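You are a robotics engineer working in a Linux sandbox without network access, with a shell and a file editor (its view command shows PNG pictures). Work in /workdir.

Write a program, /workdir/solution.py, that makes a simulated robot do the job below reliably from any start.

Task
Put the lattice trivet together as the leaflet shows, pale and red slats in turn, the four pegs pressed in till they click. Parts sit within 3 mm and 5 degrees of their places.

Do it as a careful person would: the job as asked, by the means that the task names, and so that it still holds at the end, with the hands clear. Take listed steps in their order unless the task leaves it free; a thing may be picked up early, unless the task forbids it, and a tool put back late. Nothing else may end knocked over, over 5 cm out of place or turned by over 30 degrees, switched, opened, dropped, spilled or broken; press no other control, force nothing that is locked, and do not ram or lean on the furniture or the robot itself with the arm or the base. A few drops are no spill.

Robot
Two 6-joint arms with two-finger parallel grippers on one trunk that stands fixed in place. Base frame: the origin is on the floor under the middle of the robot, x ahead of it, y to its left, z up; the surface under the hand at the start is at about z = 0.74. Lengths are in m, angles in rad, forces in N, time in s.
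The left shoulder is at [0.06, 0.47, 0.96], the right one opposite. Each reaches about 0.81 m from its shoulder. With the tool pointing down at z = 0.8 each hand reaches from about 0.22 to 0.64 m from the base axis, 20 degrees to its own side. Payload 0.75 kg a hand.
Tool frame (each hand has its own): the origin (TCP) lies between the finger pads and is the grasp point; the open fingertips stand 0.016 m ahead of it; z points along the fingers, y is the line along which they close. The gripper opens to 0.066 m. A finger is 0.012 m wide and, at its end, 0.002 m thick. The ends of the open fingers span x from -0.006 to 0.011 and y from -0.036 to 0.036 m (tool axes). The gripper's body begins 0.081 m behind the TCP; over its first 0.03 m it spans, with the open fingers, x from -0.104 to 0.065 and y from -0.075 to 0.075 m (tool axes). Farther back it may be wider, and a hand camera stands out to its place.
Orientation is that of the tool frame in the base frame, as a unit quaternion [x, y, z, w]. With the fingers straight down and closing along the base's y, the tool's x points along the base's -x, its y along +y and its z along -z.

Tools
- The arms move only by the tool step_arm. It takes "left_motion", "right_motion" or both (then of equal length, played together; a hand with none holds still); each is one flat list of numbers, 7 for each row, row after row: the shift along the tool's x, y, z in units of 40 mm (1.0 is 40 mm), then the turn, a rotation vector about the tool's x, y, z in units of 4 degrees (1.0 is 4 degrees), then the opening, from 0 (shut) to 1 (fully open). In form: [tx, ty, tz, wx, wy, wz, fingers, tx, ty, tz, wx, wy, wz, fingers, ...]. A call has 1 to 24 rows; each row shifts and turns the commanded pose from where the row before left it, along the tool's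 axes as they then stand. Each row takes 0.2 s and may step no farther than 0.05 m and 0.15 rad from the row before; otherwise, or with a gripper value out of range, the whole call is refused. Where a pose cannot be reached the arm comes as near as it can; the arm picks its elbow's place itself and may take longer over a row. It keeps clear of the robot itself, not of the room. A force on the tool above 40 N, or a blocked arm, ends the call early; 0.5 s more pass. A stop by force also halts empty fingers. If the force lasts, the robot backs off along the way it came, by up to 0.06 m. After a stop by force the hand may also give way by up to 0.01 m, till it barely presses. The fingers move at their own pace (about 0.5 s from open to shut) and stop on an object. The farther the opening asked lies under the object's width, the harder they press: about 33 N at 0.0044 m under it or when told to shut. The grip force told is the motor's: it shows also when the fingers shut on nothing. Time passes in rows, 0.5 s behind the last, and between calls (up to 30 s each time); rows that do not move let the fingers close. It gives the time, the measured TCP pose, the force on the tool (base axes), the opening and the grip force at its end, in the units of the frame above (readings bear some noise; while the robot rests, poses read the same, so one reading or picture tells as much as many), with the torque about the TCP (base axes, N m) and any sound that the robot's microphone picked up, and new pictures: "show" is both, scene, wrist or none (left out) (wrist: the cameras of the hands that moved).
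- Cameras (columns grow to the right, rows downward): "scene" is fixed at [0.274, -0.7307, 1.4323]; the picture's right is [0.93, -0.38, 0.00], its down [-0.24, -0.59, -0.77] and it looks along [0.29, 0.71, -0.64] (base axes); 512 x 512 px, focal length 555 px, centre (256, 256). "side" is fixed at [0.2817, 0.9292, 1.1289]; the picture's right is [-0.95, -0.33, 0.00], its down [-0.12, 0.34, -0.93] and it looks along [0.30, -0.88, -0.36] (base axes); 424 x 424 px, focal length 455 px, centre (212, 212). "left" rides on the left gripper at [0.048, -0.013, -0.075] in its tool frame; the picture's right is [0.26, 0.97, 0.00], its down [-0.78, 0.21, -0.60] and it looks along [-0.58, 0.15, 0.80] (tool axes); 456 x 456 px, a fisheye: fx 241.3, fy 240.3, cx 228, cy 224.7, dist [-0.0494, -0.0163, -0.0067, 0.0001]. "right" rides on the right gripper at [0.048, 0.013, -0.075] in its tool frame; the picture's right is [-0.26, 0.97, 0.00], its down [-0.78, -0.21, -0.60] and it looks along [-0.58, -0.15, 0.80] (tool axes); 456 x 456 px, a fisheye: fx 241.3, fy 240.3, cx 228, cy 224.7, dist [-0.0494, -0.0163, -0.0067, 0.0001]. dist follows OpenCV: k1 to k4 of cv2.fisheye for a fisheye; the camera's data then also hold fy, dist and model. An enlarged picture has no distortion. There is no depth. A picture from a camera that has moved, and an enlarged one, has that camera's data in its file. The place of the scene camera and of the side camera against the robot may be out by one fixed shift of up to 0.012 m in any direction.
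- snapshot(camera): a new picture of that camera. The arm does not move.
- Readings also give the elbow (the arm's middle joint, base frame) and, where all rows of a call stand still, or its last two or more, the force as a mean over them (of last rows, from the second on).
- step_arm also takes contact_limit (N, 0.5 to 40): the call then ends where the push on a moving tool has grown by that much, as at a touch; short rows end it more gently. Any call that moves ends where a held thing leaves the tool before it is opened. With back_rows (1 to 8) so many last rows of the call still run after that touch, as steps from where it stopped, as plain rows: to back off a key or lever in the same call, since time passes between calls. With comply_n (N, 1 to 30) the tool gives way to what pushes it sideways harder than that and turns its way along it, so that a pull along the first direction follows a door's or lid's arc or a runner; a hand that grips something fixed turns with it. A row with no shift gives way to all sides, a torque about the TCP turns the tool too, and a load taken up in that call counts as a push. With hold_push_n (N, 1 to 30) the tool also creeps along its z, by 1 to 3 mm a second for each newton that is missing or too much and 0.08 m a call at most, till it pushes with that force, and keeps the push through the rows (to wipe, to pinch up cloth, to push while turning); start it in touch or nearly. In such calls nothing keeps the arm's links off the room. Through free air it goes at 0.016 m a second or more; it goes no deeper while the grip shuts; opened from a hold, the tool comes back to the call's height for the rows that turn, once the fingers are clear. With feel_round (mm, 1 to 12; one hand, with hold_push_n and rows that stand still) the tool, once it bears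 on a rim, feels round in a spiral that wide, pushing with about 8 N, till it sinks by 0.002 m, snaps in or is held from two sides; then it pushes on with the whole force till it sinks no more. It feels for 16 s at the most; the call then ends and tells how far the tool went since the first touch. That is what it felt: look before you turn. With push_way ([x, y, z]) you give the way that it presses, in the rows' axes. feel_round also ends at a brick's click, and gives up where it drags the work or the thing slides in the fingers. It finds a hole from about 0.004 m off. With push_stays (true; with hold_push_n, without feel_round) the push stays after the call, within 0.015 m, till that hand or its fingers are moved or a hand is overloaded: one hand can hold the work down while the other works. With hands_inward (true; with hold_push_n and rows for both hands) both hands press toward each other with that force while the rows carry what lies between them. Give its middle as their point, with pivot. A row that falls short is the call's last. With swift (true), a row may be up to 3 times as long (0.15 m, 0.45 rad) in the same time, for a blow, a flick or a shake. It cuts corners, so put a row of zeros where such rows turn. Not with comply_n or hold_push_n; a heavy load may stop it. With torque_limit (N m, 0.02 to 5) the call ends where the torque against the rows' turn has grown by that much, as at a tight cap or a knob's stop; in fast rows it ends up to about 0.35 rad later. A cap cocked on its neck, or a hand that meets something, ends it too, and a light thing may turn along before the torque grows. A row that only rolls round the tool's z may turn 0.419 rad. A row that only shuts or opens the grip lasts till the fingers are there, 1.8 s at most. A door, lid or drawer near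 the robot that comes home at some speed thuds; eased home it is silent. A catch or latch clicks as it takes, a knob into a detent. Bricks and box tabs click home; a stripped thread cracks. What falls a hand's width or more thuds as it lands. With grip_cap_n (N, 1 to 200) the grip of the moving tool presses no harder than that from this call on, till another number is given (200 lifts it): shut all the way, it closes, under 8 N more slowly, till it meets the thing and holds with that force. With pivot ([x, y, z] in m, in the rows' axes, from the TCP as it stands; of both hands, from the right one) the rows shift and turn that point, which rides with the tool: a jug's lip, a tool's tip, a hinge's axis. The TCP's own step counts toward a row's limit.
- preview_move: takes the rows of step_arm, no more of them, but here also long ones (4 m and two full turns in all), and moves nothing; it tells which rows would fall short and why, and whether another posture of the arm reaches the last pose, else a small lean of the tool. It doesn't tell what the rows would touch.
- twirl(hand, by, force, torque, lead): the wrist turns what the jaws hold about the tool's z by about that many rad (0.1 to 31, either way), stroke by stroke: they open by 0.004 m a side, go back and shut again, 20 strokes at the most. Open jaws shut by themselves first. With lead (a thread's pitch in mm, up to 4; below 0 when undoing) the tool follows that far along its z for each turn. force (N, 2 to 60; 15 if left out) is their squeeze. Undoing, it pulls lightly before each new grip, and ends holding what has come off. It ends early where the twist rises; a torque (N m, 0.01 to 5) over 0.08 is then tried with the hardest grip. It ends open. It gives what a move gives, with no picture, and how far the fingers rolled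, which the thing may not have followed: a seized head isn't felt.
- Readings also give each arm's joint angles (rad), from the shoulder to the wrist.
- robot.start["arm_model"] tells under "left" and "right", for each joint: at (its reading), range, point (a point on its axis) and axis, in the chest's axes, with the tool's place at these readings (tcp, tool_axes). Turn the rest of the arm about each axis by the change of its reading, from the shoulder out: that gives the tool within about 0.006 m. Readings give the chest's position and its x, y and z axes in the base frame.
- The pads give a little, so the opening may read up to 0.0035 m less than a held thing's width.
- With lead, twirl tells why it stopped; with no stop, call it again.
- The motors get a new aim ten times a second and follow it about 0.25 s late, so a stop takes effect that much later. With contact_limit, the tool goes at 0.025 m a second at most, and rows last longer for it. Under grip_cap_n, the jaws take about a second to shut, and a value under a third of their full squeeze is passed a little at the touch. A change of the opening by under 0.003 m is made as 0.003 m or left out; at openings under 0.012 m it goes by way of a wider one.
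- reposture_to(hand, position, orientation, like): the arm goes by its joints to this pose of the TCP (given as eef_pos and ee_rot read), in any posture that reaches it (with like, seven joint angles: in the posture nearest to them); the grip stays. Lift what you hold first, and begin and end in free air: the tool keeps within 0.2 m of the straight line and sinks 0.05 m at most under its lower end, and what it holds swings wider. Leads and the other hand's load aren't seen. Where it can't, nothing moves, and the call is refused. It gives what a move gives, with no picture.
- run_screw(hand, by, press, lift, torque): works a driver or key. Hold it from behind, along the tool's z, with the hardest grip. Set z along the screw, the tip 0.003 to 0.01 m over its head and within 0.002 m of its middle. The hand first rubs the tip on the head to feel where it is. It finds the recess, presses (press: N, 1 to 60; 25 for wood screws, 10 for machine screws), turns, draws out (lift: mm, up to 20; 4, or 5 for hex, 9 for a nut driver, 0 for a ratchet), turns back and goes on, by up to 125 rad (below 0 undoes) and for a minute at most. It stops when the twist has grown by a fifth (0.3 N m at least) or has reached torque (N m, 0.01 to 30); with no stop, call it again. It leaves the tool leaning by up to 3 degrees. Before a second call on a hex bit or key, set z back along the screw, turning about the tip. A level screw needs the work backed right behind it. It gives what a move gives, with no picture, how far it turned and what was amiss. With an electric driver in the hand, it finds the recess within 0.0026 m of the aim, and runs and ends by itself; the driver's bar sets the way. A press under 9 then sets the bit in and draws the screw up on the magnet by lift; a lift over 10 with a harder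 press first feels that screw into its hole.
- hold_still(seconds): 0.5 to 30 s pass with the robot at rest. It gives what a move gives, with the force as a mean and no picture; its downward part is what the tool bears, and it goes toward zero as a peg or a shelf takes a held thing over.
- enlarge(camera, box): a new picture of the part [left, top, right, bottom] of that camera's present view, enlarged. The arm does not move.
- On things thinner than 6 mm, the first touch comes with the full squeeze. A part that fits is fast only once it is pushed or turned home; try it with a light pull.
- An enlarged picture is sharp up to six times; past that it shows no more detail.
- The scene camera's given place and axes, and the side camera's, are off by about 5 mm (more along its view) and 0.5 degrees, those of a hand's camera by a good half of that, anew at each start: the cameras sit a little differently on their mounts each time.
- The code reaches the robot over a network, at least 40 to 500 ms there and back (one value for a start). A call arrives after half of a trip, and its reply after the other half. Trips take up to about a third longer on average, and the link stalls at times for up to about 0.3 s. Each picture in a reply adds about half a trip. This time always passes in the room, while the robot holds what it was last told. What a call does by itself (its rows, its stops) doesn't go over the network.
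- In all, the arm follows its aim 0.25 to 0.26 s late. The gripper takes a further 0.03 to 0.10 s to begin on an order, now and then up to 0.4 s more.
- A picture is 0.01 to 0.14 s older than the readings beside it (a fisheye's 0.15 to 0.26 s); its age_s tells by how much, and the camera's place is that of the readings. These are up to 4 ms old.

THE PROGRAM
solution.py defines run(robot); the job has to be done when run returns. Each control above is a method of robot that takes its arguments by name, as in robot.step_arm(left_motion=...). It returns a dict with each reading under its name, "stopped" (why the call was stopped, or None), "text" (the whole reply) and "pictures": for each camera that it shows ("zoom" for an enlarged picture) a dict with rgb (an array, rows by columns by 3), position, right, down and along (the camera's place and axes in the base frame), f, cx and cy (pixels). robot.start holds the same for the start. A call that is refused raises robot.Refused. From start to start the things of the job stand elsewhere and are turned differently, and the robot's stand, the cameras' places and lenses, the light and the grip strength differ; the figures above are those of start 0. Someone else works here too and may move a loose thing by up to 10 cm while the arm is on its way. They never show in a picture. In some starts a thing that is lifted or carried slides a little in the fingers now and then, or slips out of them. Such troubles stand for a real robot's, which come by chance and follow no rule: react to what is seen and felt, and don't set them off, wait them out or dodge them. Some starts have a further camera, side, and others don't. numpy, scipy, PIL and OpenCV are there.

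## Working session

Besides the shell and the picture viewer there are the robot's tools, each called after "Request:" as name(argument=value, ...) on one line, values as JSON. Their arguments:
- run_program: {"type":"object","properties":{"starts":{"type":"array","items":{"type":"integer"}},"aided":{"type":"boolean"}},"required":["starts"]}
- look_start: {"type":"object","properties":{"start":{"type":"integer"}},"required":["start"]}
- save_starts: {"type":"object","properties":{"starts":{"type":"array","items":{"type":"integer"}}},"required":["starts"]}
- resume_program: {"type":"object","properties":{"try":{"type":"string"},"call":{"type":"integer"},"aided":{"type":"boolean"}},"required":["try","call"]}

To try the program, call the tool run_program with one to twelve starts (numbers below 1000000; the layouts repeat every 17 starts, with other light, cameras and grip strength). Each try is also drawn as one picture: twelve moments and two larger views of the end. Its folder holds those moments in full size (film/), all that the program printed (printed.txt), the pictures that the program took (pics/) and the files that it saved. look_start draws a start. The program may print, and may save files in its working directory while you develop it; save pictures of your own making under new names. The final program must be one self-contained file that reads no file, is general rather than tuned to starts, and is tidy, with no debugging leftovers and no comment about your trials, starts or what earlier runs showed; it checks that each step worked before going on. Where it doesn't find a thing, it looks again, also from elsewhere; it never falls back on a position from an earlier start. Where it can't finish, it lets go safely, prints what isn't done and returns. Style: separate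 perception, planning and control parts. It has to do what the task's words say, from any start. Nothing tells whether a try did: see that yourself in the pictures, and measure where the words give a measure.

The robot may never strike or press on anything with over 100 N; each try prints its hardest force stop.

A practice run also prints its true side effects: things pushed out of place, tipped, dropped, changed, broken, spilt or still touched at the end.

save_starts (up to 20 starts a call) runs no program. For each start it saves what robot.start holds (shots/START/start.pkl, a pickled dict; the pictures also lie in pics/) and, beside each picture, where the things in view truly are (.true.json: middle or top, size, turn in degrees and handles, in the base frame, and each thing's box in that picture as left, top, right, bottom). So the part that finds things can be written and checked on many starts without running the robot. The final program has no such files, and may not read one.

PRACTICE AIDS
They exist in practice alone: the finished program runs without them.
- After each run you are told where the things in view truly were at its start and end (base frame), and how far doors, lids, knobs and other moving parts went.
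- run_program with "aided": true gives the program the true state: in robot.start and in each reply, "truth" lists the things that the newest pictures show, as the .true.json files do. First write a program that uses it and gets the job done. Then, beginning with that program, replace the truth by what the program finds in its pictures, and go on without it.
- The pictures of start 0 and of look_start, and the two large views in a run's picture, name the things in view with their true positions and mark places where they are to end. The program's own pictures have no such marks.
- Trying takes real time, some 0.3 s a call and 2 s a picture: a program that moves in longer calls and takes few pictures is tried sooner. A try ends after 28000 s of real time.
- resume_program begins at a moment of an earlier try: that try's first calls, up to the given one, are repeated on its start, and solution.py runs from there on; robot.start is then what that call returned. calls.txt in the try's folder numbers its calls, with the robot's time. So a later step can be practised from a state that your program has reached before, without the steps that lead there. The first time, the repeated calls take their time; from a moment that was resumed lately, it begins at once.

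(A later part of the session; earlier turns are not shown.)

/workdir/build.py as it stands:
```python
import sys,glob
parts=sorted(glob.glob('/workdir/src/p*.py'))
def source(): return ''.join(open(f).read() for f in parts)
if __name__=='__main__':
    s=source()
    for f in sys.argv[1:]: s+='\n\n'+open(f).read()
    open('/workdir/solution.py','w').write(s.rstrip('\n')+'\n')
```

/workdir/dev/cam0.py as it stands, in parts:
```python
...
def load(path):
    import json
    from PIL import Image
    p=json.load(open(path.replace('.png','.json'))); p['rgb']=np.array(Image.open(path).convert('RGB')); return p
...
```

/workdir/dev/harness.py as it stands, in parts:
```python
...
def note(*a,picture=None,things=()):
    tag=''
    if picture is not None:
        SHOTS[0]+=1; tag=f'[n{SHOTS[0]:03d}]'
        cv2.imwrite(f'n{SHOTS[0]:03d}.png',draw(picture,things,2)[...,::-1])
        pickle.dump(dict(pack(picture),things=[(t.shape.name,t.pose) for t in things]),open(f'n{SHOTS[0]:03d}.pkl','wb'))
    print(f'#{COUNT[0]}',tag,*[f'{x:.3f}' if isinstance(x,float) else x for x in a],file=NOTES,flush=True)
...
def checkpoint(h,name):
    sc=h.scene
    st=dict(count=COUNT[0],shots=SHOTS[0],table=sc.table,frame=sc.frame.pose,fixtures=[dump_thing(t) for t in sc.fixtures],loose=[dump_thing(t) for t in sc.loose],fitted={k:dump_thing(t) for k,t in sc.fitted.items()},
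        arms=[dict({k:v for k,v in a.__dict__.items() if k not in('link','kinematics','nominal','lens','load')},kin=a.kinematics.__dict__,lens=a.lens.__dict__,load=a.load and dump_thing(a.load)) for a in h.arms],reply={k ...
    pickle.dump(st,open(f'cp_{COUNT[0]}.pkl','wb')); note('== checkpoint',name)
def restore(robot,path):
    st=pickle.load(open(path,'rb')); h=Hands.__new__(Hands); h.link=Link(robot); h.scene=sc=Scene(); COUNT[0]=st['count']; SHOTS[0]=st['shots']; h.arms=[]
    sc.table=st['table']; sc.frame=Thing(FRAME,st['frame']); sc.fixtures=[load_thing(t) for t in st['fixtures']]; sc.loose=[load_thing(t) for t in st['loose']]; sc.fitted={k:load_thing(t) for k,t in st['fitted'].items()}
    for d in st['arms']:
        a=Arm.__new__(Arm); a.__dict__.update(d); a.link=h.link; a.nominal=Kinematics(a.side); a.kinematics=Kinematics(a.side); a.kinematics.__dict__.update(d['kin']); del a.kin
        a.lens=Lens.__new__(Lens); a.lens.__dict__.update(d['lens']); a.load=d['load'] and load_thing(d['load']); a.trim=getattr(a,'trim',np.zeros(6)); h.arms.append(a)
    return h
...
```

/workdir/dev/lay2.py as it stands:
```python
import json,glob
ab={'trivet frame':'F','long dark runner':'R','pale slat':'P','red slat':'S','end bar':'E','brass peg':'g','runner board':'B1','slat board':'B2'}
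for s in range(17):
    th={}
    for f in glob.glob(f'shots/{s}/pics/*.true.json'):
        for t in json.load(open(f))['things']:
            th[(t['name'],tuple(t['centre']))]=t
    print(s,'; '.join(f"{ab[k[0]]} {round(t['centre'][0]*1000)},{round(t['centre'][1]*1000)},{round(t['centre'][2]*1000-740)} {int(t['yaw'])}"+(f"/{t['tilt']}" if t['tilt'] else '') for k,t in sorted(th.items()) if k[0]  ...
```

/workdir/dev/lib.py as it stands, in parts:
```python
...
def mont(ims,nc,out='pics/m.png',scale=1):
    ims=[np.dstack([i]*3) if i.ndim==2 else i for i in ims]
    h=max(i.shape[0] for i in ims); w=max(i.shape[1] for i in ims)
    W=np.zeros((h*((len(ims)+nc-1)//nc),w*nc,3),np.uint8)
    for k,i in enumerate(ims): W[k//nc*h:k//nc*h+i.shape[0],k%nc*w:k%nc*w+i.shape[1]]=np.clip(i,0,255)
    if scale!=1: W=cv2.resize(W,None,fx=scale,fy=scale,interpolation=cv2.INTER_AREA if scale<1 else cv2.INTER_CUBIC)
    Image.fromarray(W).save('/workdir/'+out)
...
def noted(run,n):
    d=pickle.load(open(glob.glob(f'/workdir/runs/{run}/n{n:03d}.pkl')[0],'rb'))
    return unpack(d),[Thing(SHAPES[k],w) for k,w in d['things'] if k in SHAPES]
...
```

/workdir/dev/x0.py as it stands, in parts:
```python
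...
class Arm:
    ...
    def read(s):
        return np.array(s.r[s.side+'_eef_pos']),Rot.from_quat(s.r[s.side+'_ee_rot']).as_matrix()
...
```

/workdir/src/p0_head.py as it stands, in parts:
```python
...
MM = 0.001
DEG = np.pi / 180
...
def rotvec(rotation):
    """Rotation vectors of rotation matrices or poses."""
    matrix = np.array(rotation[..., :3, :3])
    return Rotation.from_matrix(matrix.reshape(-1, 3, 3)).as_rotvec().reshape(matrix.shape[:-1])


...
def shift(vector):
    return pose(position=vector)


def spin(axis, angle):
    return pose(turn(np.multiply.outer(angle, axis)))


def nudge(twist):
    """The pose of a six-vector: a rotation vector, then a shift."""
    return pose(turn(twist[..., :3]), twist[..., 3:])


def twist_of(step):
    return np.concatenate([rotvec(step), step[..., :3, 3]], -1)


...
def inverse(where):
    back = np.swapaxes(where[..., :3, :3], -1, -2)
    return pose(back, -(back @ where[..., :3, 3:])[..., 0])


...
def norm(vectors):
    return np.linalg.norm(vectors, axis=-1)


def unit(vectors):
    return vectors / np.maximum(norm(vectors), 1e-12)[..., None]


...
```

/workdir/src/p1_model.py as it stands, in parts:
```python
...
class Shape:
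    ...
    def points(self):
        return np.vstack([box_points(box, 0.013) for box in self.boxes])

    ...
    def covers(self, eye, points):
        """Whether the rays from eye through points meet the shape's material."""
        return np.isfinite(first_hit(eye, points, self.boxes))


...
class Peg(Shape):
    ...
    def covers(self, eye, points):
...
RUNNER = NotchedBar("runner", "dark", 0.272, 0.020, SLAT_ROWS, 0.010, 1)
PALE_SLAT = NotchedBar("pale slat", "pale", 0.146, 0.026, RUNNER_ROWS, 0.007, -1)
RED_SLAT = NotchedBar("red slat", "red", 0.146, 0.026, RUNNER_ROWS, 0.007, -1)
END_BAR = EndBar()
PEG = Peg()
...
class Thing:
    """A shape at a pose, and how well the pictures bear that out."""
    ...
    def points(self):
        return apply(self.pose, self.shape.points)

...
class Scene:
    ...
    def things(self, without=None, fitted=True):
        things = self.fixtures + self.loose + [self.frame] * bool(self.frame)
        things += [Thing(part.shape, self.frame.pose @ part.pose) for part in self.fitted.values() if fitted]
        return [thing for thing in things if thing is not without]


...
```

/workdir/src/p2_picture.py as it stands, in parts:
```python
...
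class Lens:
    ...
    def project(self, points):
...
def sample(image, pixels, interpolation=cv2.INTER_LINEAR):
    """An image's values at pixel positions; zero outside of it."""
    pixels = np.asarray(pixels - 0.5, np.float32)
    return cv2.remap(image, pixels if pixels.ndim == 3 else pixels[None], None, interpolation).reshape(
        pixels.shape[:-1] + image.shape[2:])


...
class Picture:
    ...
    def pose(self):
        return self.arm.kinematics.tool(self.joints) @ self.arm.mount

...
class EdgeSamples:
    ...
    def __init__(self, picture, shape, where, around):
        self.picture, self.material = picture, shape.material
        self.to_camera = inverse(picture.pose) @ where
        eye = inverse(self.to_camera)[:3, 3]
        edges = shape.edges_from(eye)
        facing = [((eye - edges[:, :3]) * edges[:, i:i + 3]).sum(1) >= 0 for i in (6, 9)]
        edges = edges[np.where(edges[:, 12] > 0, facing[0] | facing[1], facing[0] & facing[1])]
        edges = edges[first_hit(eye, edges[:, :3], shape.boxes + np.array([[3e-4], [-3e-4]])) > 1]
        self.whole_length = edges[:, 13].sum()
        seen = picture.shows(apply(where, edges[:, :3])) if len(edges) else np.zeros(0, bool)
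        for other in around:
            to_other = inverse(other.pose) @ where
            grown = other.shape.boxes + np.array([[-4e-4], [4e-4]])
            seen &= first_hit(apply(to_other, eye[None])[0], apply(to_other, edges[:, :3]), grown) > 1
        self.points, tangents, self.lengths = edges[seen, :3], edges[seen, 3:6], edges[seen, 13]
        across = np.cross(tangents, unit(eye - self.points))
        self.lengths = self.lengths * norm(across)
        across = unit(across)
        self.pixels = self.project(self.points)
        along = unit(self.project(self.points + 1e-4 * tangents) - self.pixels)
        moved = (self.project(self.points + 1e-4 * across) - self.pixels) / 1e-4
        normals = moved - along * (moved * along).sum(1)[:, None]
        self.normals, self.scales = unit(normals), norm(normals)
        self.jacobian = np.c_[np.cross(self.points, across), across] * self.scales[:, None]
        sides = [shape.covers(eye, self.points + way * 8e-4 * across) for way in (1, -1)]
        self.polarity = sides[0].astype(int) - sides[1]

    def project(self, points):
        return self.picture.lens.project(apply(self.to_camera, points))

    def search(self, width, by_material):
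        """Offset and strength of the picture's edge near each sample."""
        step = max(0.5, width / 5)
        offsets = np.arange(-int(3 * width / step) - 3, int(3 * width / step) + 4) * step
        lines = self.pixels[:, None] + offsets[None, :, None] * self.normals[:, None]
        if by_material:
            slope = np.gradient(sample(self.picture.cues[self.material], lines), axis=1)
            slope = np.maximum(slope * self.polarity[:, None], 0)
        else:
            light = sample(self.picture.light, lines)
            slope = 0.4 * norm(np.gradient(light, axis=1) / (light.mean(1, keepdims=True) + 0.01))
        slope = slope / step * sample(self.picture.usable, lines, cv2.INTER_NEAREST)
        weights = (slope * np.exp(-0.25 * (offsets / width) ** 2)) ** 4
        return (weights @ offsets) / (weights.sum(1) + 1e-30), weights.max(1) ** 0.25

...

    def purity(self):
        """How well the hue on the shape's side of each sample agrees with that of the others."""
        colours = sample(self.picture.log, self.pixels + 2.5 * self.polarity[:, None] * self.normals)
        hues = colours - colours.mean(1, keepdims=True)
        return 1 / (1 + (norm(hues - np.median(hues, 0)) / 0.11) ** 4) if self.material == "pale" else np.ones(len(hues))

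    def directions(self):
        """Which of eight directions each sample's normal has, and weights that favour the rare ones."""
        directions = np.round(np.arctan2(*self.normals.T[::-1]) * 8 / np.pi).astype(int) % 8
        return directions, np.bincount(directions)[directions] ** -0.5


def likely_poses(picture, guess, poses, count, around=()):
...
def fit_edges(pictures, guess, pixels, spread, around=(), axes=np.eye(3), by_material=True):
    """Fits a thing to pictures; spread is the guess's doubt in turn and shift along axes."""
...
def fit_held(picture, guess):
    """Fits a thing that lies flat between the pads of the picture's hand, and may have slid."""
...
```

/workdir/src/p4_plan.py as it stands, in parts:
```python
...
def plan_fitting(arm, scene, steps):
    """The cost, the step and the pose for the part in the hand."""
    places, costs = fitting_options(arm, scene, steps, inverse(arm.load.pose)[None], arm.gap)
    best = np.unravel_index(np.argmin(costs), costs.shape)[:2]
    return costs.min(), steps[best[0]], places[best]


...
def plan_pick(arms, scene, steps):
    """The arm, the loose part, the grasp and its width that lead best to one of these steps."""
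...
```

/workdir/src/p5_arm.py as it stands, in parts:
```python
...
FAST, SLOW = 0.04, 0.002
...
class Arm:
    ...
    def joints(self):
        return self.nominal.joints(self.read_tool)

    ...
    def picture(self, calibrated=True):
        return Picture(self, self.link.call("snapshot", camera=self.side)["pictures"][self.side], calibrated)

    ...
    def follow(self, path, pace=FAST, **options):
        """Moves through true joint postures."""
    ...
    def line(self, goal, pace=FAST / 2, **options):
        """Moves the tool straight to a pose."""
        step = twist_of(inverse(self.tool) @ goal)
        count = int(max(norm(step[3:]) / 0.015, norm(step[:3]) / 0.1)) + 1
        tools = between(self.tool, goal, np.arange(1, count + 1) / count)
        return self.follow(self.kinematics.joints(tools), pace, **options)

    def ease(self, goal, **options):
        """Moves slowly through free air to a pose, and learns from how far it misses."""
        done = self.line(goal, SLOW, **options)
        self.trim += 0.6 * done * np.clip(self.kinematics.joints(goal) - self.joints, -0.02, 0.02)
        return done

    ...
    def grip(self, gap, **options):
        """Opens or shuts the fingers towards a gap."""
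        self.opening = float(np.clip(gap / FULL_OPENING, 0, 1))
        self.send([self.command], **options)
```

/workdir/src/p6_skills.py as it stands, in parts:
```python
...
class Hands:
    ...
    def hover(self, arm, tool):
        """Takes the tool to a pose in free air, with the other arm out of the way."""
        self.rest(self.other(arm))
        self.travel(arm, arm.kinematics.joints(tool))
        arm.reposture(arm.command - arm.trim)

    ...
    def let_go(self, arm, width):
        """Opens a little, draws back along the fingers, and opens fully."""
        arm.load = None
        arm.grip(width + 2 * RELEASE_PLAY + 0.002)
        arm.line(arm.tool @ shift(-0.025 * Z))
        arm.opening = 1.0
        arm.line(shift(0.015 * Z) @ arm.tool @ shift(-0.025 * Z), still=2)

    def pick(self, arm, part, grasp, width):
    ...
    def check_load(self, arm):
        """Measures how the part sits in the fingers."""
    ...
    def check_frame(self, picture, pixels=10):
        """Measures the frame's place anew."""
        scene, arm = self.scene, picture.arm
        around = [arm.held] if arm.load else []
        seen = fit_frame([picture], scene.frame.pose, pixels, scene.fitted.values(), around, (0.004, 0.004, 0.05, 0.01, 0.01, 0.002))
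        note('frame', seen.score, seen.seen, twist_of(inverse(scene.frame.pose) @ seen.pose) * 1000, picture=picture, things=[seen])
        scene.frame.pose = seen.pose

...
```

View /workdir/pics/m.png

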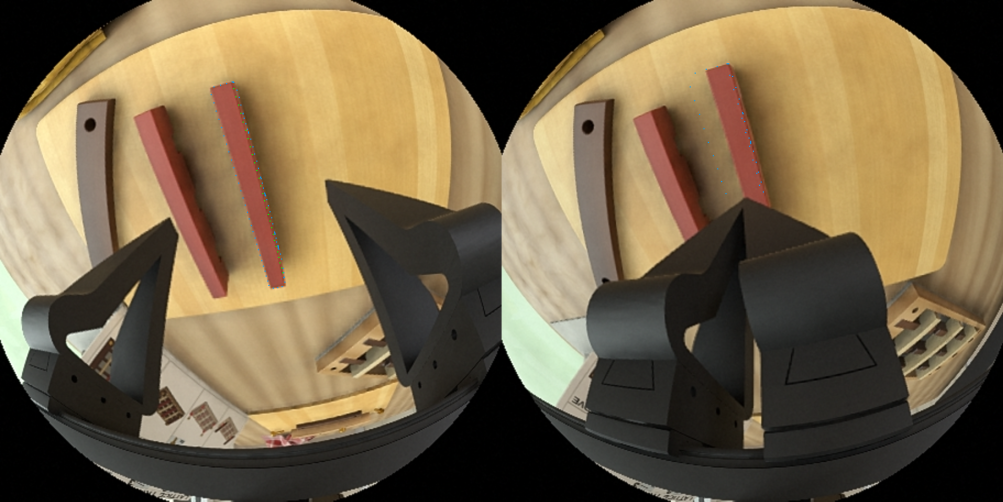

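```bash
cd /workdir; grep -n "result\|down" runs/027_start1/notes.txt | cut -c1-170; cat dev/t4.py; python3 dev/lay2.py | head -40
```

```text
10:#92 [n007] down [  1.7 -35.4  -1.2   0.   -0.2   1.6] seen [16.2 -2.   2.9  0.1  0.3  0.8] 0.672 [-6.1  6.1  3.2]
12:#98 [n009] result [ 4.   1.   1.5 -0.2 -0.7  0.2] 0.739 0.799
22:#116 [n014] down [ -1.8 -40.1   1.9   0.7  -0.3   2.8] seen [15.9 -2.8  3.5  0.9  0.2  1.9] 0.677 [-3.7  6.7  3.3]
24:#123 [n016] result [ 1.9  2.3  1.7  0.5 -0.6  0.1] 0.752 0.796
34:#141 [n021] down [ -2.9 -44.3   1.8  -1.4   0.2   2.3] seen [ 3.8  2.1  2.2 -1.2  0.5  1.2] 0.680 [-4.1  5.5  2.3]
36:#148 [n023] result [-12.3   0.4   1.2   0.1  -0.5  -0.2] 0.742 0.810
48:#167 [n028] down [ 5.5  2.3 -4.1 -0.4  0.   2.5] seen [  8.3 -23.3  -9.2   0.1   0.4   0.7] 0.733 [ 0.9  1.1 -0.5]
50:#171 [n030] result [84.4 35.4 -7.3 -0.   1.4 -3.3] 0.914 0.605
61:#189 [n035] down [-2.1 -2.2  7.6  0.  -0.3  6.2] seen [-2.  13.   5.2 -0.2 -0.4  5.5] 0.802 [3.3 4.6 0.1]
63:#193 [n037] result [-72.2  -4.8   5.9   1.7  -2.5  -2.9] 0.894 0.533
73:#212 [n042] down [ 2.2 -3.9  2.4 -0.2  0.7  0.4] seen [  6.2 -27.3  -4.4   0.2   1.2  -0.9] 0.602 [0.4 0.9 1.4]
75:#216 [n044] result [33.6 35.1  2.2 -1.4  1.6 -3.8] 0.745 0.525
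from lib import *
GROUPS=[[0,1,2],[3,4,5],[6,7],[8,9],[10,11,12,13]]
for s in map(int,sys.argv[1:]):
    arms=list(fake_arms(s).values()); sc=truth_scene(shot_truth(s)); t=time.time()
    c,st=plan_drags(arms,sc.frame.pose,STEPS,room_map(sc.table,sc.fixtures+sc.loose))[0]
    sc.frame.pose=stroke_places(st[-1])[-1]; out=[]
    for g in GROUPS:
        g=list(g)
        while g:
            try: arm,part,grasp,width=plan_pick(arms,sc,g)
            except Trouble as e: out.append(f'!!{STEPS[g[0]][0].name}{[ (p.position*1000).round() for p in sc.loose if p.shape is STEPS[g[0]][0]]}'); sc.fitted.update({k:Thing(*STEPS[k]) for k in g}); break
            tool=part.pose@grasp; txt=f"{part.shape.name[:3]}:{arm.side[0]}{np.arccos(-tool[2,2])/DEG:.0f}"+(f"r{np.arcsin(tool[2,1])/DEG:.0f}" if abs(tool[2,1])>.05 else '')
            sc.loose.remove(part); G=grasps_of(part.shape)
            allg=(part.shape.symmetries[:,None]@G.poses).reshape(-1,4,4); grasp=allg[np.argmin(norm(twist_of(inverse(allg)@grasp)*[.03,.03,.03,1,1,1]))]
            arm.load=Thing(part.shape,inverse(grasp))
            for k in range(4):
                arm.link.reply=dict(arm.link.reply,**{arm.side+'_finger_gap':width})
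                c,step,pl=plan_fitting(arm,sc,g)
                if np.isfinite(c): txt+=f">{np.arccos(-(pl@inverse(arm.load.pose))[2,2])/DEG:.0f}({c:.1f})"; break
                other=arms[arm is arms[0]]
                c,give,take,width=plan_handover(arm,other,arm.load,width,sc,fitting_costs(arms,sc,g))
                if give is None: txt+='!!H'; step=g[0]; break
                txt+=f'H{width*1000:.0f}'; other.load=Thing(part.shape,inverse(take)); arm.load=None; arm=other
            g.remove(step); sc.fitted[step]=Thing(*STEPS[step]); arm.load=None; out.append(txt)
    print(s,' '.join(out),round(time.time()-t,1),flush=True)
0 g 396,437,7 60/79; g 520,395,30 90; g 676,434,7 0/78; g 736,424,7 30/78; E 550,339,16 -90; E 654,-292,16 2; R 523,256,20 177; R 535,201,20 0; R 535,289,20 0; P 409,-301,23 -88; P 501,-298,23 -88; P 727,-320,6 -90/90; S 547,-296,23 -88; S 610,-308,23 91; B1 550,297,19 -90; F 514,15,12 -166
1 g 414,380,17 -107/79; g 520,395,30 90; g 555,448,7 121/79; g 697,379,17 -141/79; E 550,339,16 -90; E 655,-323,16 -30; R 535,201,20 0; R 535,245,20 0; R 535,289,20 0; P 400,-278,23 -95; P 446,-282,23 -95; P 486,-351,23 -80; S 537,-290,23 -95; S 583,-295,23 -95; B2 534,-290,5 -95; F 539,-2,12 15
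2 g 434,369,17 -114/79; g 520,445,30 90; g 683,447,17 -80/79; g 763,467,7 -172/79; E 619,392,16 -97; E 700,-281,16 126/7; R 480,239,20 -173; R 535,339,20 0; R 557,305,20 1; P 381,-260,23 -103; P 444,-232,23 -89; P 490,-219,23 106; S 536,-230,23 -89; S 576,-188,23 90; B2 533,-230,5 -89; F 502,71,12 13
3 g 376,376,13 168/103; g 517,392,30 88; g 641,422,12 96/100; g 736,390,7 32/79; E 545,335,16 -92; E 704,-330,16 84; R 417,200,20 174; R 527,242,20 -2; R 528,286,20 -2; P 376,-302,21 -68/15; P 507,-297,23 -90; P 577,-396,23 -4; S 403,-159,6 179/90; S 694,-263,23 14; B1 543,293,19 -92; F 556,58,12 -177
4 g 377,396,12 -173/99; g 455,195,17 79/79; g 545,439,7 -26/78; g 576,468,7 172/78; E 550,339,16 -90; E 719,-327,16 -131/8; R 535,245,20 0; R 535,289,20 0; R 694,285,20 -91; P 415,-297,23 -90; P 461,-297,23 -90; P 506,-228,23 -93; S 553,-297,23 -90; S 585,-270,23 92; B2 550,-297,5 -90; F 449,9,12 147
5 g 359,291,7 166/78; g 520,345,30 90; g 546,420,7 -60/78; g 681,382,8 166/82; E 550,289,16 -90; E 722,-342,15 65/6; R 535,151,20 0; R 535,195,20 0; R 601,241,20 -173; P 406,-234,23 5; P 415,-347,23 -90; P 461,-347,23 -90; S 553,-347,23 -90; S 603,-324,23 77; B1 550,247,19 -90; F 523,-34,12 168
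6 g 340,254,7 55/78; g 520,395,30 90; g 583,368,17 -130/79; g 696,411,17 -108/79; E 550,339,16 -90; E 718,-346,15 -27/11; R 484,158,6 1/90; R 535,245,20 0; R 535,289,20 0; P 415,-297,23 -90; P 461,-297,23 -90; P 507,-297,23 -90; S 553,-297,23 -90; S 614,-262,23 -98; B1 550,297,19 -90; F 507,-11,12 23
7 g 484,350,7 84/78; g 552,353,7 43/78; g 577,58,7 -108/79; g 745,308,7 -41/79; E 550,239,16 -90; E 701,-356,15 -92/6; R 407,72,19 -166/14; R 535,145,20 0; R 535,189,20 0; P 378,-280,23 -172; P 487,-392,23 -88; P 677,-439,23 -24; S 533,-391,23 -88; S 573,-254,6 0/90; B1 550,197,19 -90; F 494,-85,12 7
8 g 414,453,17 103/78; g 667,389,17 -95/79; g 672,493,7 -134/79; g 706,446,17 -5/78; E 550,389,16 -90; E 689,-298,16 24; R 535,251,20 0; R 535,339,20 0; R 611,300,20 175; P 415,-247,23 -90; P 461,-247,23 -90; P 507,-247,23 -90; S 419,-150,23 -178; S 599,-247,23 -90; B1 550,347,19 -90; F 500,51,12 73
9 g 443,445,7 62/78; g 570,395,30 90; g 637,442,7 -146/78; g 773,397,12 -45/99; E 600,339,16 -90; E 763,-334,15 112/7; R 585,201,20 0; R 585,245,20 0; R 585,289,20 0; P 500,-321,23 78; P 524,-183,23 -8; P 552,-293,23 -92; S 598,-295,23 -92; S 641,-315,23 77; B1 600,297,19 -90; F 548,12,12 166
10 g 470,471,7 84/78; g 526,365,17 -116/79; g 553,474,7 -134/78; g 665,446,7 -47/79; E 541,340,16 -94; E 708,-309,16 -59; R 517,203,20 -4; R 523,291,20 -4; R 552,239,20 -2; P 392,-247,23 -114; P 487,-330,23 -93; P 552,-187,23 -170; S 547,-318,23 -102; S 595,-298,23 -90; B1 538,298,19 -94; F 503,1,12 17
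11 g 414,306,17 -23/79; g 543,120,12 -80/101; g 579,427,7 -64/78; g 707,404,7 -81/78; E 533,294,16 89; E 674,-401,16 161; R 535,151,20 0; R 535,195,20 0; R 535,239,20 0; P 353,-325,6 83/90; P 452,-345,23 -93; P 503,-317,23 -107; S 544,-350,23 -93; S 590,-352,23 -93; B1 550,247,19 -90; F 490,-58,12 -173
12 g 362,348,7 158/79; g 549,395,7 -30/78; g 657,386,7 -93/78; g 701,307,17 -113/79; E 550,289,16 -90; E 635,-265,16 -173; R 535,151,20 0; R 535,195,20 0; R 535,239,20 0; P 406,-364,23 -87; P 452,-361,23 -87; P 498,-359,23 -87; S 544,-357,23 -87; S 590,-354,23 -87; B1 550,247,19 -90; F 458,-63,12 -88
13 g 394,393,17 145/76; g 528,425,7 -174/78; g 589,456,7 82/78; g 675,393,17 -64/79; E 550,339,16 -90; E 719,-363,15 -71/6; R 535,245,20 0; R 535,289,20 0; R 568,183,20 174; P 381,-280,22 137/7; P 458,-310,23 -90; P 504,-310,23 -90; S 550,-278,23 102; S 596,-310,23 -90; B1 550,297,19 -90; F 539,-47,12 -11
14 g 411,305,17 -50/79; g 520,345,30 90; g 556,414,7 -20/78; g 643,380,7 -158/78; E 550,289,16 -90; E 708,-369,15 -151/10; R 535,151,20 0; R 535,195,20 0; R 535,239,20 0; P 401,-331,23 -89; P 447,-331,23 -89; P 496,-410,23 -74; S 539,-330,23 -89; S 616,-379,23 84; B1 550,247,19 -90; F 494,-69,12 4
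15 g 406,341,7 -7/78; g 570,395,30 90; g 681,436,8 -158/85; g 731,387,17 45/79; E 600,339,16 -90; E 761,-336,16 132; R 585,201,20 0; R 585,245,20 0; R 585,289,20 0; P 398,-336,13 -81/180; P 515,-323,23 87; P 557,-297,23 -90; S 618,-359,23 93; S 649,-297,23 -90; B2 600,-297,5 -90; F 565,-11,12 156
16 g 369,318,11 -180/62; g 551,446,7 35/78; g 681,439,18 87/180; g 690,331,17 169/79; E 550,339,16 -90; E 701,-317,16 48; R 440,150,6 174/90; R 535,245,20 0; R 535,289,20 0; P 415,-297,23 -90; P 461,-297,23 -90; P 517,-370,23 -94; S 553,-297,23 -90; S 599,-297,23 -90; B2 550,-297,5 -90; F 528,-31,12 -167
```

```bash
cd /workdir; cat > dev/r6.py <<'EOF'
ENTRIES={
 RUNNER:(2.2,[(2.5,0,29),(2.5,0,25),(2.5,1.5,23.5),(2.5,-1.5,21.5),(2.5,0,20),(-3,0,18),(-3,0,15),(-3,1.5,13.5),(-3,-1.5,11.5),(-1,0,10)]),
 PALE_SLAT:(0,[(0,0,20),(0,0,17),(1,1,15),(-1,-1,13),(1,-1,11),(-1,1,9),(1,1,7),(0,0,5)]),
 END_BAR:(0,[(0,0,4),(0,0,2)]),
 PEG:(0,[(0,0,21),(0,0,19),(1,0,17),(0,1,16),(-1,0,15),(0,-1,14),(0,0,12),(1,0,7),(0,1,5),(-1,0,4),(0,-1,3),(0,0,2)])}
ENTRIES[RED_SLAT]=ENTRIES[PALE_SLAT]
def off(f,seat):
    sy=seat@f.shape.symmetries; d=inverse(sy)@f.pose; k=np.argmin(norm(rotvec(d))); return twist_of(d[k])*1000
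def fit(h,arm,steps):
    sc=h.scene; shape=arm.load.shape
    c,step,place=plan_fitting(arm,sc,steps); note('fit',shape.name,step,c,arm.side)
    local=inverse(sc.frame.pose)@place
    h.hover(arm,shift(.045*Z)@place@inverse(arm.load.pose))
    h.check_frame(h.check_load(arm)); seat=sc.frame.pose@local
    pitch,W=ENTRIES[shape]; e=-np.sign((inverse(seat)@shift(arm.kinematics.shoulder))[0,3])
    def tool(w): return seat@shift(np.array(w)*[e,1,1]*MM)@spin(Y,-e*pitch*DEG)@inverse(arm.load.pose) if seat[2,2]>0 else shift(w[2]*MM*Z)@seat@inverse(arm.load.pose)
    arm.ease(shift(.007*Z)@tool(W[0])); e1=off(arm.held,shift(.007*Z)@tool(W[0])@arm.load.pose)
    arm.ease(tool(W[0])); note('e0',e1,off(arm.held,tool(W[0])@arm.load.pose),arm.force)
    arm.follow(arm.kinematics.joints(np.array([tool(w) for w in W[1:]])),SLOW)
    note('in',off(arm.held,seat),arm.force)
    arm.line(tool((0,0,0 if shape is not RUNNER else 1)),SLOW,contact_limit=8)
    p=arm.picture(); f=fit_held(p,arm.held); note('down',off(arm.held,seat),'seen',off(f,seat),f.match,arm.force,picture=p,things=[f])
    width=arm.gap
    h.let_go(arm,width)
    p=arm.picture(); sc.fitted[step]=Thing(shape,local); h.check_frame(p,4)
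    seat=sc.frame.pose@sc.fitted.pop(step).pose
    f=fit_edges([p],Thing(shape,seat),4,(.004,.004,.05,.005,.005,.0005),sc.things(),by_material=False)
    note('result',off(f,seat),f.match,f.seen,picture=p,things=[f])
    sc.fitted[step]=Thing(shape,inverse(sc.frame.pose)@f.pose if shape is END_BAR else local); steps.remove(step)
def run(robot):
    h=restore(robot,'/workdir/runs/027_start1/cp_216.pkl'); sc=h.scene
    for steps in ([6,7],[8,9]):
        while steps:
            arm,part,grasp,width=plan_pick(h.arms,sc,steps)
            try: h.pick(arm,part,grasp,width)
            except Trouble as e:
                note('trouble',e); arm.load=None; arm.grip(.066)
                if part not in sc.loose: sc.loose.append(part)
                continue
            fit(h,arm,steps)
        checkpoint(h,'group')
EOF
python3 build.py dev/harness.py dev/truth.py dev/r6.py
```

```text
(no output)
```

Request:
resume_program(try="027_start1", call=216, aided=true)

```text
start 1: the program ran to its end; ended at 602 s after 91 calls; force stops 0; side effects: none; picture: runs/028_start1/film.png
truly, at the start (base frame, m): trivet frame middle [0.539, -0.002, 0.752], turned 15.0 degrees; long dark runner middle [0.535, 0.201, 0.76], turned 0.0 degrees; long dark runner middle [0.535, 0.245, 0.76], turned 0.0 degrees; long dark runner middle [0.535, 0.289, 0.76], turned 0.0 degrees; pale slat middle [0.4, -0.278, 0.763], turned -95.0 degrees; red slat middle [0.537, -0.29, 0.763], turned -95.0 degrees; pale slat middle [0.446, -0.282, 0.763], turned -95.0 degrees; red slat middle [0.583, -0.295, 0.763], turned -95.0 degrees; pale slat middle [0.486, -0.351, 0.763], turned -80.0 degrees; end bar middle [0.55, 0.339, 0.756], turned -90.0 degrees; end bar middle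 [0.655, -0.323, 0.756], turned -30.0 degrees; brass peg middle [0.414, 0.38, 0.757], turned -107.0 degrees; brass peg middle [0.52, 0.395, 0.77], turned 90.0 degrees; brass peg middle [0.555, 0.448, 0.747], turned 121.0 degrees; brass peg middle [0.697, 0.379, 0.757], turned -141.0 degrees; slat board middle [0.534, -0.29, 0.745], turned -95.0 degrees
truly, at the end (base frame, m): trivet frame middle [0.376, 0.015, 0.752], turned -44.0 degrees; long dark runner middle [0.376, 0.015, 0.755], turned -44.0 degrees; long dark runner middle [0.345, -0.017, 0.755], turned -44.0 degrees; long dark runner middle [0.408, 0.047, 0.755], turned -44.0 degrees; pale slat middle [0.438, -0.045, 0.761], turned -134.0 degrees; red slat middle [0.414, -0.008, 0.773], turned -134.0 degrees; pale slat middle [0.376, 0.015, 0.761], turned 46.0 degrees; red slat middle [0.349, 0.048, 0.772], turned -134.0 degrees; pale slat middle [0.315, 0.075, 0.761], turned -134.0 degrees; end bar middle [0.28, 0.11, 0.771], turned 136.0 degrees; end bar middle [0.469, -0.075, 0.771], turned -44.0 degrees; brass peg middle [0.414, 0.38, 0.757], turned -107.0 degrees; brass peg middle [0.52, 0.395, 0.77], turned 90.0 degrees; brass peg middle [0.555, 0.448, 0.747], turned 121.0 degrees; brass peg middle [0.697, 0.379, 0.757], turned -141.0 degrees; slat board middle [0.534, -0.29, 0.745], turned -95.0 degrees
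```

```bash
cd /workdir; cat runs/028_start1/notes.txt | cut -c1-190
```

```text
#219 [n045] pick red slat 0.899 0.655 [  3.3   3.7 -13.    2.3  -0.4  -0.6]
#222  close_on [-6.3  1.1 -0.6  0.3  0.6  0.8] None
#223  gap 0.011
#225 [n046] load 0.974 0.346 [ 3.8 12.2  4.7 -0.1  0.1  0.8] 0.011
#225  fit red slat 7 0.001 right
#228 [n047] load 0.720 0.367 [   3.6 -107.    -6.9    7.1    0.1   -1. ] 0.011
#228 [n048] frame 0.671 0.378 [-1.9  1.7  2.4  0.2 -0.1  0.5]
#230  e0 [ 3.5 -5.   5.8  1.1  0.5 -1.2] [ 0.3 -1.7 -5.1  1.4  0.4 -2. ] [-2.4 -2.5  1.9]
#232  in [-3.2 10.6 -5.1 -3.7 -0.4 10. ] [-3.1 -2.4  6. ]
#234 [n049] down [-3.2 10.6 -5.1 -4.  -0.5  9.8] seen [-11.2  91.6   1.  -11.   -0.3  10.3] 0.878 [-1.3 -3.5 12.9]
#238 [n050] frame 0.776 0.477 [-0.4  1.5 -0.9  0.2  0.  -0. ]
#238 [n051] result [  2.4  -0.  -12.4   2.2   0.8  -0. ] 0.732 0.720
#241 [n052] pick red slat 0.824 0.605 [  5.1   5.4 -10.8   1.6   0.   -1.3]
#244  close_on [ 2.2 -0.3 -0.6 -2.5 -0.7 -1.7] None
#245  gap 0.011
#247 [n053] load 0.922 0.365 [ 0.3 25.6  4.4  3.3 -0.2  1.1] 0.011
#247  fit red slat 6 0.044 right
#250 [n054] load 0.851 0.369 [ -2.2 -12.9  -0.1   2.7   0.1  -0.7] 0.011
#250 [n055] frame 0.713 0.407 [-0.6 -3.6  0.6 -1.   0.1 -0.3]
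#252  e0 [ 1.1 -0.5 -1.7  1.1  0.8 -1.9] [ 2.2 -3.1  0.1 -1.  -0.1  0.3] [-5.  -9.6  1.1]
#255  in [ 0.9  8.5  2.3 -1.1  0.4 10.2] [-4.3 -9.8  8.8]
#256     reply stopped in row 3 (right hand): the force on the tool changed by as much as was asked; the commanded pose now lies on the row's line, as far along as the tool got []
#257 [n056] down [-1.   9.3  2.4 -1.4  0.4 10.3] seen [-12.9 129.6  12.4   0.5   0.6  10.9] 0.753 [2.2 6.  3.5]
#261 [n057] frame 0.811 0.428 [ 1.2  0.6  0.8  0.2  0.3 -0. ]
#261 [n058] result [  2.1  -0.  -13.8   2.5   2.1  -0.1] 0.640 0.666
#261  == checkpoint group
#265 [n059] pick end bar 0.962 0.927 [  1.    2.5 -12.1   4.8  -2.    0.5]
#268  close_on [0.8 2.9 6.7 1.1 0.  0.7] None
#269  gap 0.027
#271 [n060] load 0.937 0.656 [ -2.1 -11.2  -1.9   0.3   0.1  -2.6] 0.027
#271  fit end bar 8 0.039 left
#274 [n061] load 0.341 0.662 [ -4.5 -22.8  -5.7  -0.7   0.3  -1. ] 0.027
#274 [n062] frame 0.563 0.108 [-0.6  0.5 -2.5 -4.5 -0.8  0.6]
#277  e0 [-0.3  0.2 -4.5 -0.3  0.  -0.5] [-2.2  0.7 -4.8  0.2 -0.2  0.4] [ 1.2 -1.4  3.2]
#278  in [-0.3 -0.3  1.3 -0.1  0.2  2.3] [-0.6  0.4  3.1]
#280 [n063] down [-0.3 -0.4  3.8 -0.3 -0.1  0. ] seen [ -5.  -22.9  -1.2  -0.6   0.3  -1.4] 0.679 [ 0.9 -0.2  4. ]
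#284 [n064] frame 0.457 0.229 [-0.7  2.   5.5  0.6  0.5 -0.1]
#284 [n065] result [-0.3  0.2  1.  -0.5 -0.5 -0.5] 0.773 0.939
#288 [n066] pick end bar 0.978 0.699 [ -0.3   0.8 -17.   -1.8  -0.4  -0.4]
#291  close_on [-2.8  2.  -0.6  0.3 -0.3 -0.4] None
#292  gap 0.027
#294 [n067] load 0.874 0.441 [-11.4   0.3   9.5  -0.6   0.1  -0.1] 0.027
#294  fit end bar 9 0.291 right
#298 [n068] load 0.528 0.434 [ 7.1 44.1 -1.5 -0.1 -0.  -1. ] 0.027
#298 [n069] frame 0.838 0.094 [ 1.2  0.4 -3.9  3.5  0.7 -0.5]
#300  e0 [-3.3 10.9  5.3 -1.5 -0.5 -1. ] [ 5.1 -2.8 -8.8  0.7  0.3 -0.1] [0.7 0.5 2. ]
#301  in [ 4.1 -3.3  6.  -0.1  0.   2.6] [0.2 1.2 2.3]
#303 [n070] down [-1.2 -1.1  2.7  0.6 -0.4  1. ] seen [  1.5 -17.9  10.4   1.1  -1.   -0.3] 0.648 [-4.5 -4.2  1.7]
#307 [n071] frame 0.872 0.124 [ 2.4 -2.7 -5.7  1.2  0.6 -0.3]
#307 [n072] result [ 0.5 -0.2  8.6  1.5  0.5 -0.6] 0.744 0.689
#307  == checkpoint group
```

```bash
cd /workdir; python3 -c "
from dev.lib import *
ims=[cv2.imread(f'runs/028_start1/n{n:03d}.png')[...,::-1][20:560,250:650] for n in (46,47,49,53,54,56)]
mont(ims,3,scale=1)
"
```

```text
(no output)
```

View /workdir/pics/m.png

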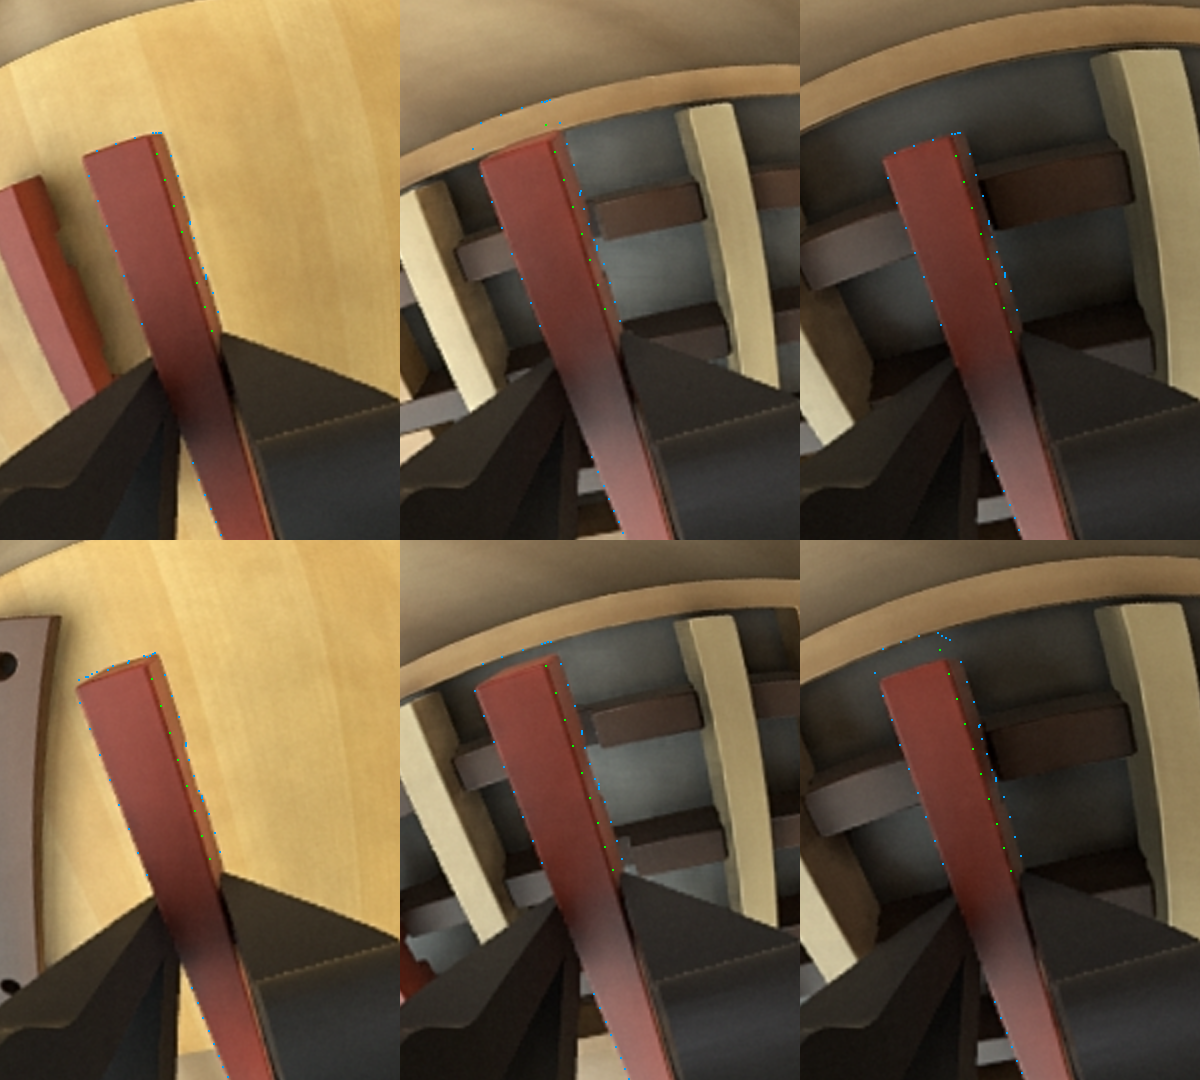

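```bash
cd /workdir; python3 -c "
from dev.lib import *
ims=[]
for run,n in (('028_start1',46),('028_start1',47),('028_start1',53),('027_start1',32),('027_start1',33),('028_start1',60)):
    p,t=noted(run,n); ims.append(cv2.resize(p.rgb[50:130,150:230] if n!=60 else p.rgb[40:160,130:250],(400,400),interpolation=cv2.INTER_CUBIC))
mont(ims,3,scale=.8)
"
```

```text
(no output)
```

View /workdir/pics/m.png

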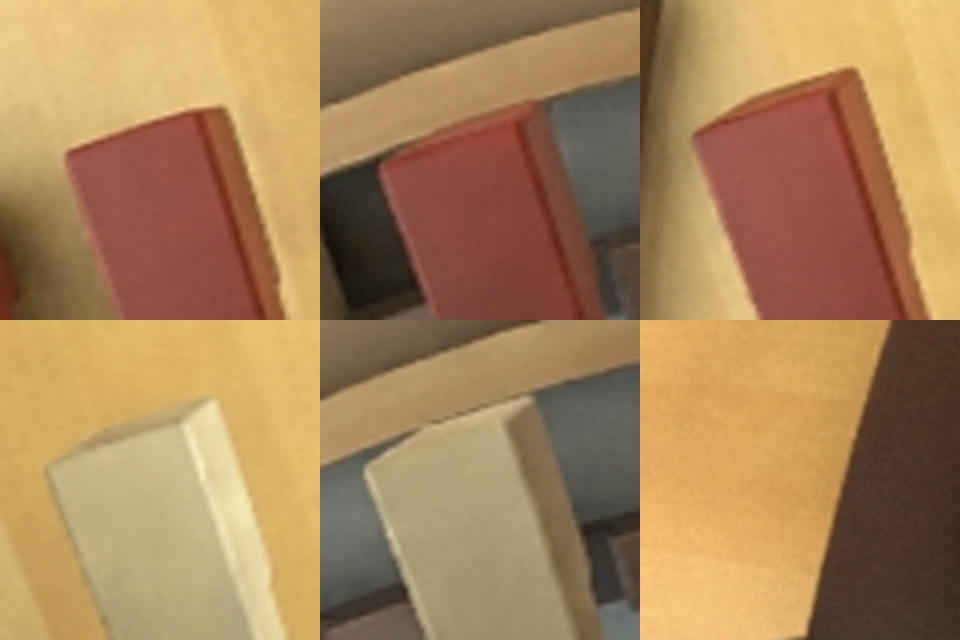

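```bash
cd /workdir; python3 - <<'EOF'
import re
p='src/p2_picture.py'; s=open(p).read()
old=s[s.index("    def purity(self):"):s.index("    def directions(self):")]
new='''    def purity(self):
        """How free the shape's side of each sample is of edges that aren't the shape's own."""
        foreign = self.picture.usable.copy()
        cv2.polylines(foreign, np.round(self.spans - 0.5).astype(np.int32), False, 0, 5)
        inside = self.points[:, None] + np.outer(self.polarity, np.linspace(0, 0.009, 28))[..., None] * self.across[:, None]
        covered = self.shape.covers(self.eye, inside.reshape(-1, 3)).reshape(inside.shape[:2])
        pixels = self.project(inside)
        slope = self.slope(pixels) / np.maximum(norm(np.gradient(pixels, axis=1)), 0.3)
        strays = (slope * covered * sample(foreign, pixels, cv2.INTER_NEAREST)).max(1)
        return 1 / (1 + (strays / 0.06) ** 4 * (self.shape is not PEG))

'''
s=s.replace(old,new)
s=s.replace("""        self.picture, self.material = picture, shape.material
""","""        self.picture, self.shape, self.material = picture, shape, shape.material
""")
s=s.replace("        eye = inverse(self.to_camera)[:3, 3]\n","        self.eye = eye = inverse(self.to_camera)[:3, 3]\n")
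s=s.replace("""        across = np.cross(tangents, unit(eye - self.points))
        self.lengths = self.lengths * norm(across)
        across = unit(across)
""","""        self.spans = self.project(self.points[:, None] + np.outer(self.lengths, (-0.9, 0.9))[..., None] * tangents[:, None])
        across = np.cross(tangents, unit(eye - self.points))
        self.lengths = self.lengths * norm(across)
        self.across = across = unit(across)
""")
s=s.replace("""            light = sample(self.picture.light, lines)
            slope = 0.4 * norm(np.gradient(light, axis=1) / (light.mean(1, keepdims=True) + 0.01))
""","""            slope = self.slope(lines)
""")
s=s.replace("""    def search(self, width, by_material):""","""    def slope(self, lines):
        light = sample(self.picture.light, lines)
        return 0.4 * norm(np.gradient(light, axis=1) / (light.mean(1, keepdims=True) + 0.01))

    def search(self, width, by_material):""")
open(p,'w').write(s)
EOF
cat dev/h1.py; grep -c load runs/0{17,18,25,26,27,28}*/notes.txt
```

```text
from lib import *
np.set_printoptions(precision=1)
rng=np.random.default_rng(0); ims=[]
for a,n in ((25,26),(32,33),(39,40),(4,5),(11,12),(18,19)):
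        p0,(t,)=noted('018_start1',a); held=inverse(p0.arm.tool)@fit_held(p0,t).pose
        p,_=noted('018_start1',n); out=[]; T=p.arm.tool
        for k in range(12):
            g=T@nudge(np.array([0,rng.uniform(-.1,.1),0,rng.uniform(-.006,.006),0,rng.uniform(-.003,.003)])*(k>0))@held
            f=fit_held(p,Thing(t.shape,g)); out.append(np.r_[twist_of(inverse(T@held)@f.pose)[[1,3,5]]*1000,f.match*100])
        out=np.array(out); print(n,t.shape.name,out[0],np.median(out,0),'x',out[:,1],'m',out[:,3].round())
runs/017_start1/notes.txt:4
runs/018_start1/notes.txt:12
runs/025_start1/notes.txt:0
runs/026_start9/notes.txt:0
runs/027_start1/notes.txt:13
runs/028_start1/notes.txt:8
```

```bash
cd /workdir; cat > dev/h3.py <<'EOF'
from lib import *
import re
np.set_printoptions(precision=1)
rng=np.random.default_rng(0)
for run in sys.argv[1:]:
    L=[(int(m[1]),m[2]) for m in re.finditer(r'\[n(\d+)\] (pick|load|down)',open(f'/workdir/runs/{run}/notes.txt').read())]
    held=None
    for n,k in L:
        if k=='pick': held=None; continue
        p,(t,)=noted(run,n); T=p.arm.tool
        if p.arm.gap<.003: continue
        if held is None: held=inverse(T)@fit_held(p,t).pose
        out=[]; t0=time.time()
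        for j in range(7):
            g=T@nudge(np.array([0,rng.uniform(-.1,.1),0,rng.uniform(-.006,.006),0,rng.uniform(-.003,.003)])*(j>0))@held
            f=fit_held(p,Thing(t.shape,g)); out.append(np.r_[twist_of(inverse(T@held)@f.pose)[[1,3,5]]*1000,f.match*100])
        out=np.array(out); print(n,k,t.shape.name[:4],out[0],'x',out[:,1],'m',out[:,3].round().astype(int))
EOF
cd dev; python3 h3.py 027_start1 028_start1
```

```text
4 load runn [ 0.5 -0.1  0.1 71.5] x [-0.1 -0.  -0.1 -0.  -0.1 -0.  -0. ] m [71 71 71 71 71 71 71]
5 load runn [-1.3 -0.  -0.1 73.3] x [-0. -0. -0. -0. -0. -0. -0.] m [73 73 73 73 73 73 73]
7 down runn [31.9  0.  -0.9 65.3] x [0.  0.2 0.1 0.1 0.1 0.1 0.1] m [65 65 65 65 65 65 65]
11 load runn [-0.1  0.  -0.  69.2] x [0.  0.  0.1 0.  0.  0.  0. ] m [69 69 70 69 69 69 69]
12 load runn [-1.6 -0.1 -0.  70.2] x [-0.1  0.1 -0.  -0.  -0.  -0.   0.1] m [70 70 70 70 70 70 70]
14 down runn [35.9  0.1 -1.  66. ] x [0.1 0.1 0.1 0.1 0.1 0.1 0.1] m [66 66 66 66 66 66 66]
18 load runn [ 0.2  0.   0.  73.9] x [ 0.   0.1 -0.  -0.  -0.  -0.   0. ] m [74 74 74 74 74 74 74]
19 load runn [ 0.5 -0.  -0.1 73. ] x [-0. -0. -0. -0. -0. -0. -0.] m [73 73 73 73 73 73 73]
21 down runn [47.1  0.1 -1.1 65.8] x [0.1 0.1 0.1 0.1 0.2 0.1 0.1] m [66 66 66 66 66 66 66]
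25 load pale [-0.8  0.  -1.  92.2] x [0.  0.1 0.  0.1 0.  0.1 0. ] m [92 92 92 92 93 92 92]
26 load pale [ 2.7 -0.1 -0.6 85.8] x [-0.1 -0.1 -0.2 -0.1 -0.1 -0.1 -0.1] m [86 86 86 86 86 86 86]
28 down pale [-16.6   0.3  -1.3  88.4] x [0.3 0.3 0.3 0.3 0.3 0.3 0.3] m [88 88 88 88 88 88 88]
32 load pale [ 1.7 -0.  -1.2 78.4] x [-0.  -0.  -0.1 -0.  -0.  -0.  -0. ] m [78 79 79 78 77 80 78]
33 load pale [10.6 -1.6  0.6 82. ] x [-1.6 -1.6 -1.6 -1.5 -1.2 -1.6 -1.6] m [82 82 82 82 82 82 82]
35 down pale [16.4 -1.6  0.6 80.6] x [-1.6 -1.6 -1.6 -1.6 -1.6 -1.6 -1.6] m [81 81 81 81 80 81 80]
39 load pale [-3.4 -0.1 -0.9 82.4] x [-0.1 -0.1 -0.1 -0.1 -0.1 -0.1 -0.1] m [82 82 82 82 83 82 82]
40 load pale [ 0.4 -0.1 -0.4 88.7] x [-0.1 -0.1 -0.1 -0.1 11.  -0.1 -0.1] m [89 89 89 89 59 89 89]
42 down pale [-19.8   0.3  -1.1  69.6] x [0.3 0.3 0.3 0.  0.2 0.3 0.3] m [70 71 70 71 69 69 69]
46 load red  [-5.1  0.  -0.5 85.5] x [0.  0.  0.  0.  0.  0.1 0. ] m [85 86 87 85 87 85 87]
47 load red  [-55.    0.8  -0.4  76.2] x [0.8 0.8 0.8 0.8 0.8 0.8 0.8] m [76 76 76 76 76 76 76]
49 down red  [-21.    0.   -1.2  87.6] x [ 0.   0.1 -0.  -0.   0.1  0.   0. ] m [88 90 87 86 90 88 88]
53 load red  [ 4.   0.   0.4 72.6] x [ 0. -0.  0.  0. -0.  0.  0.] m [73 71 72 73 72 72 73]
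54 load red  [ 0.9 -0.1  0.3 77.9] x [-0.1 -0.5  2.7 -0.2  2.7 -0.3  2.7] m [78 80 77 80 78 81 78]
56 down red  [81.6 -0.9 -1.5 89. ] x [-0.9 -0.9 -0.9 -0.9 -0.9  4.6  4.6] m [89 90 88 90 91 60 60]
60 load end  [ 0.2  0.   0.  76.8] x [ 0.  -0.1  0.   0.2 -0.   0.1  0. ] m [77 77 78 78 77 77 78]
61 load end  [-22.1  -0.6  -0.9  58. ] x [-0.6 -0.7 -0.4 -0.6  0.7 -0.7 -0.2] m [58 57 59 56 60 57 60]
63 down end  [-21.5  -0.3  -1.4  63.5] x [-0.3 -0.3  0.1 -0.3 -0.3 -0.3 -0.3] m [63 63 70 63 63 63 63]
67 load end  [-0.1 -0.  -0.  68.1] x [-0. -0.  0.  0. -0. -0. -0.] m [68 68 68 68 68 68 68]
68 load end  [44.3 -0.1 -1.  57.3] x [-0.1 -0.  -0.  -0.  -0.   0.   0. ] m [57 55 56 55 56 55 55]
70 down end  [25.2  0.6 -2.6 62.2] x [0.6 0.6 0.6 0.6 0.6 6.2 0.6] m [62 63 63 61 62 64 63]
```

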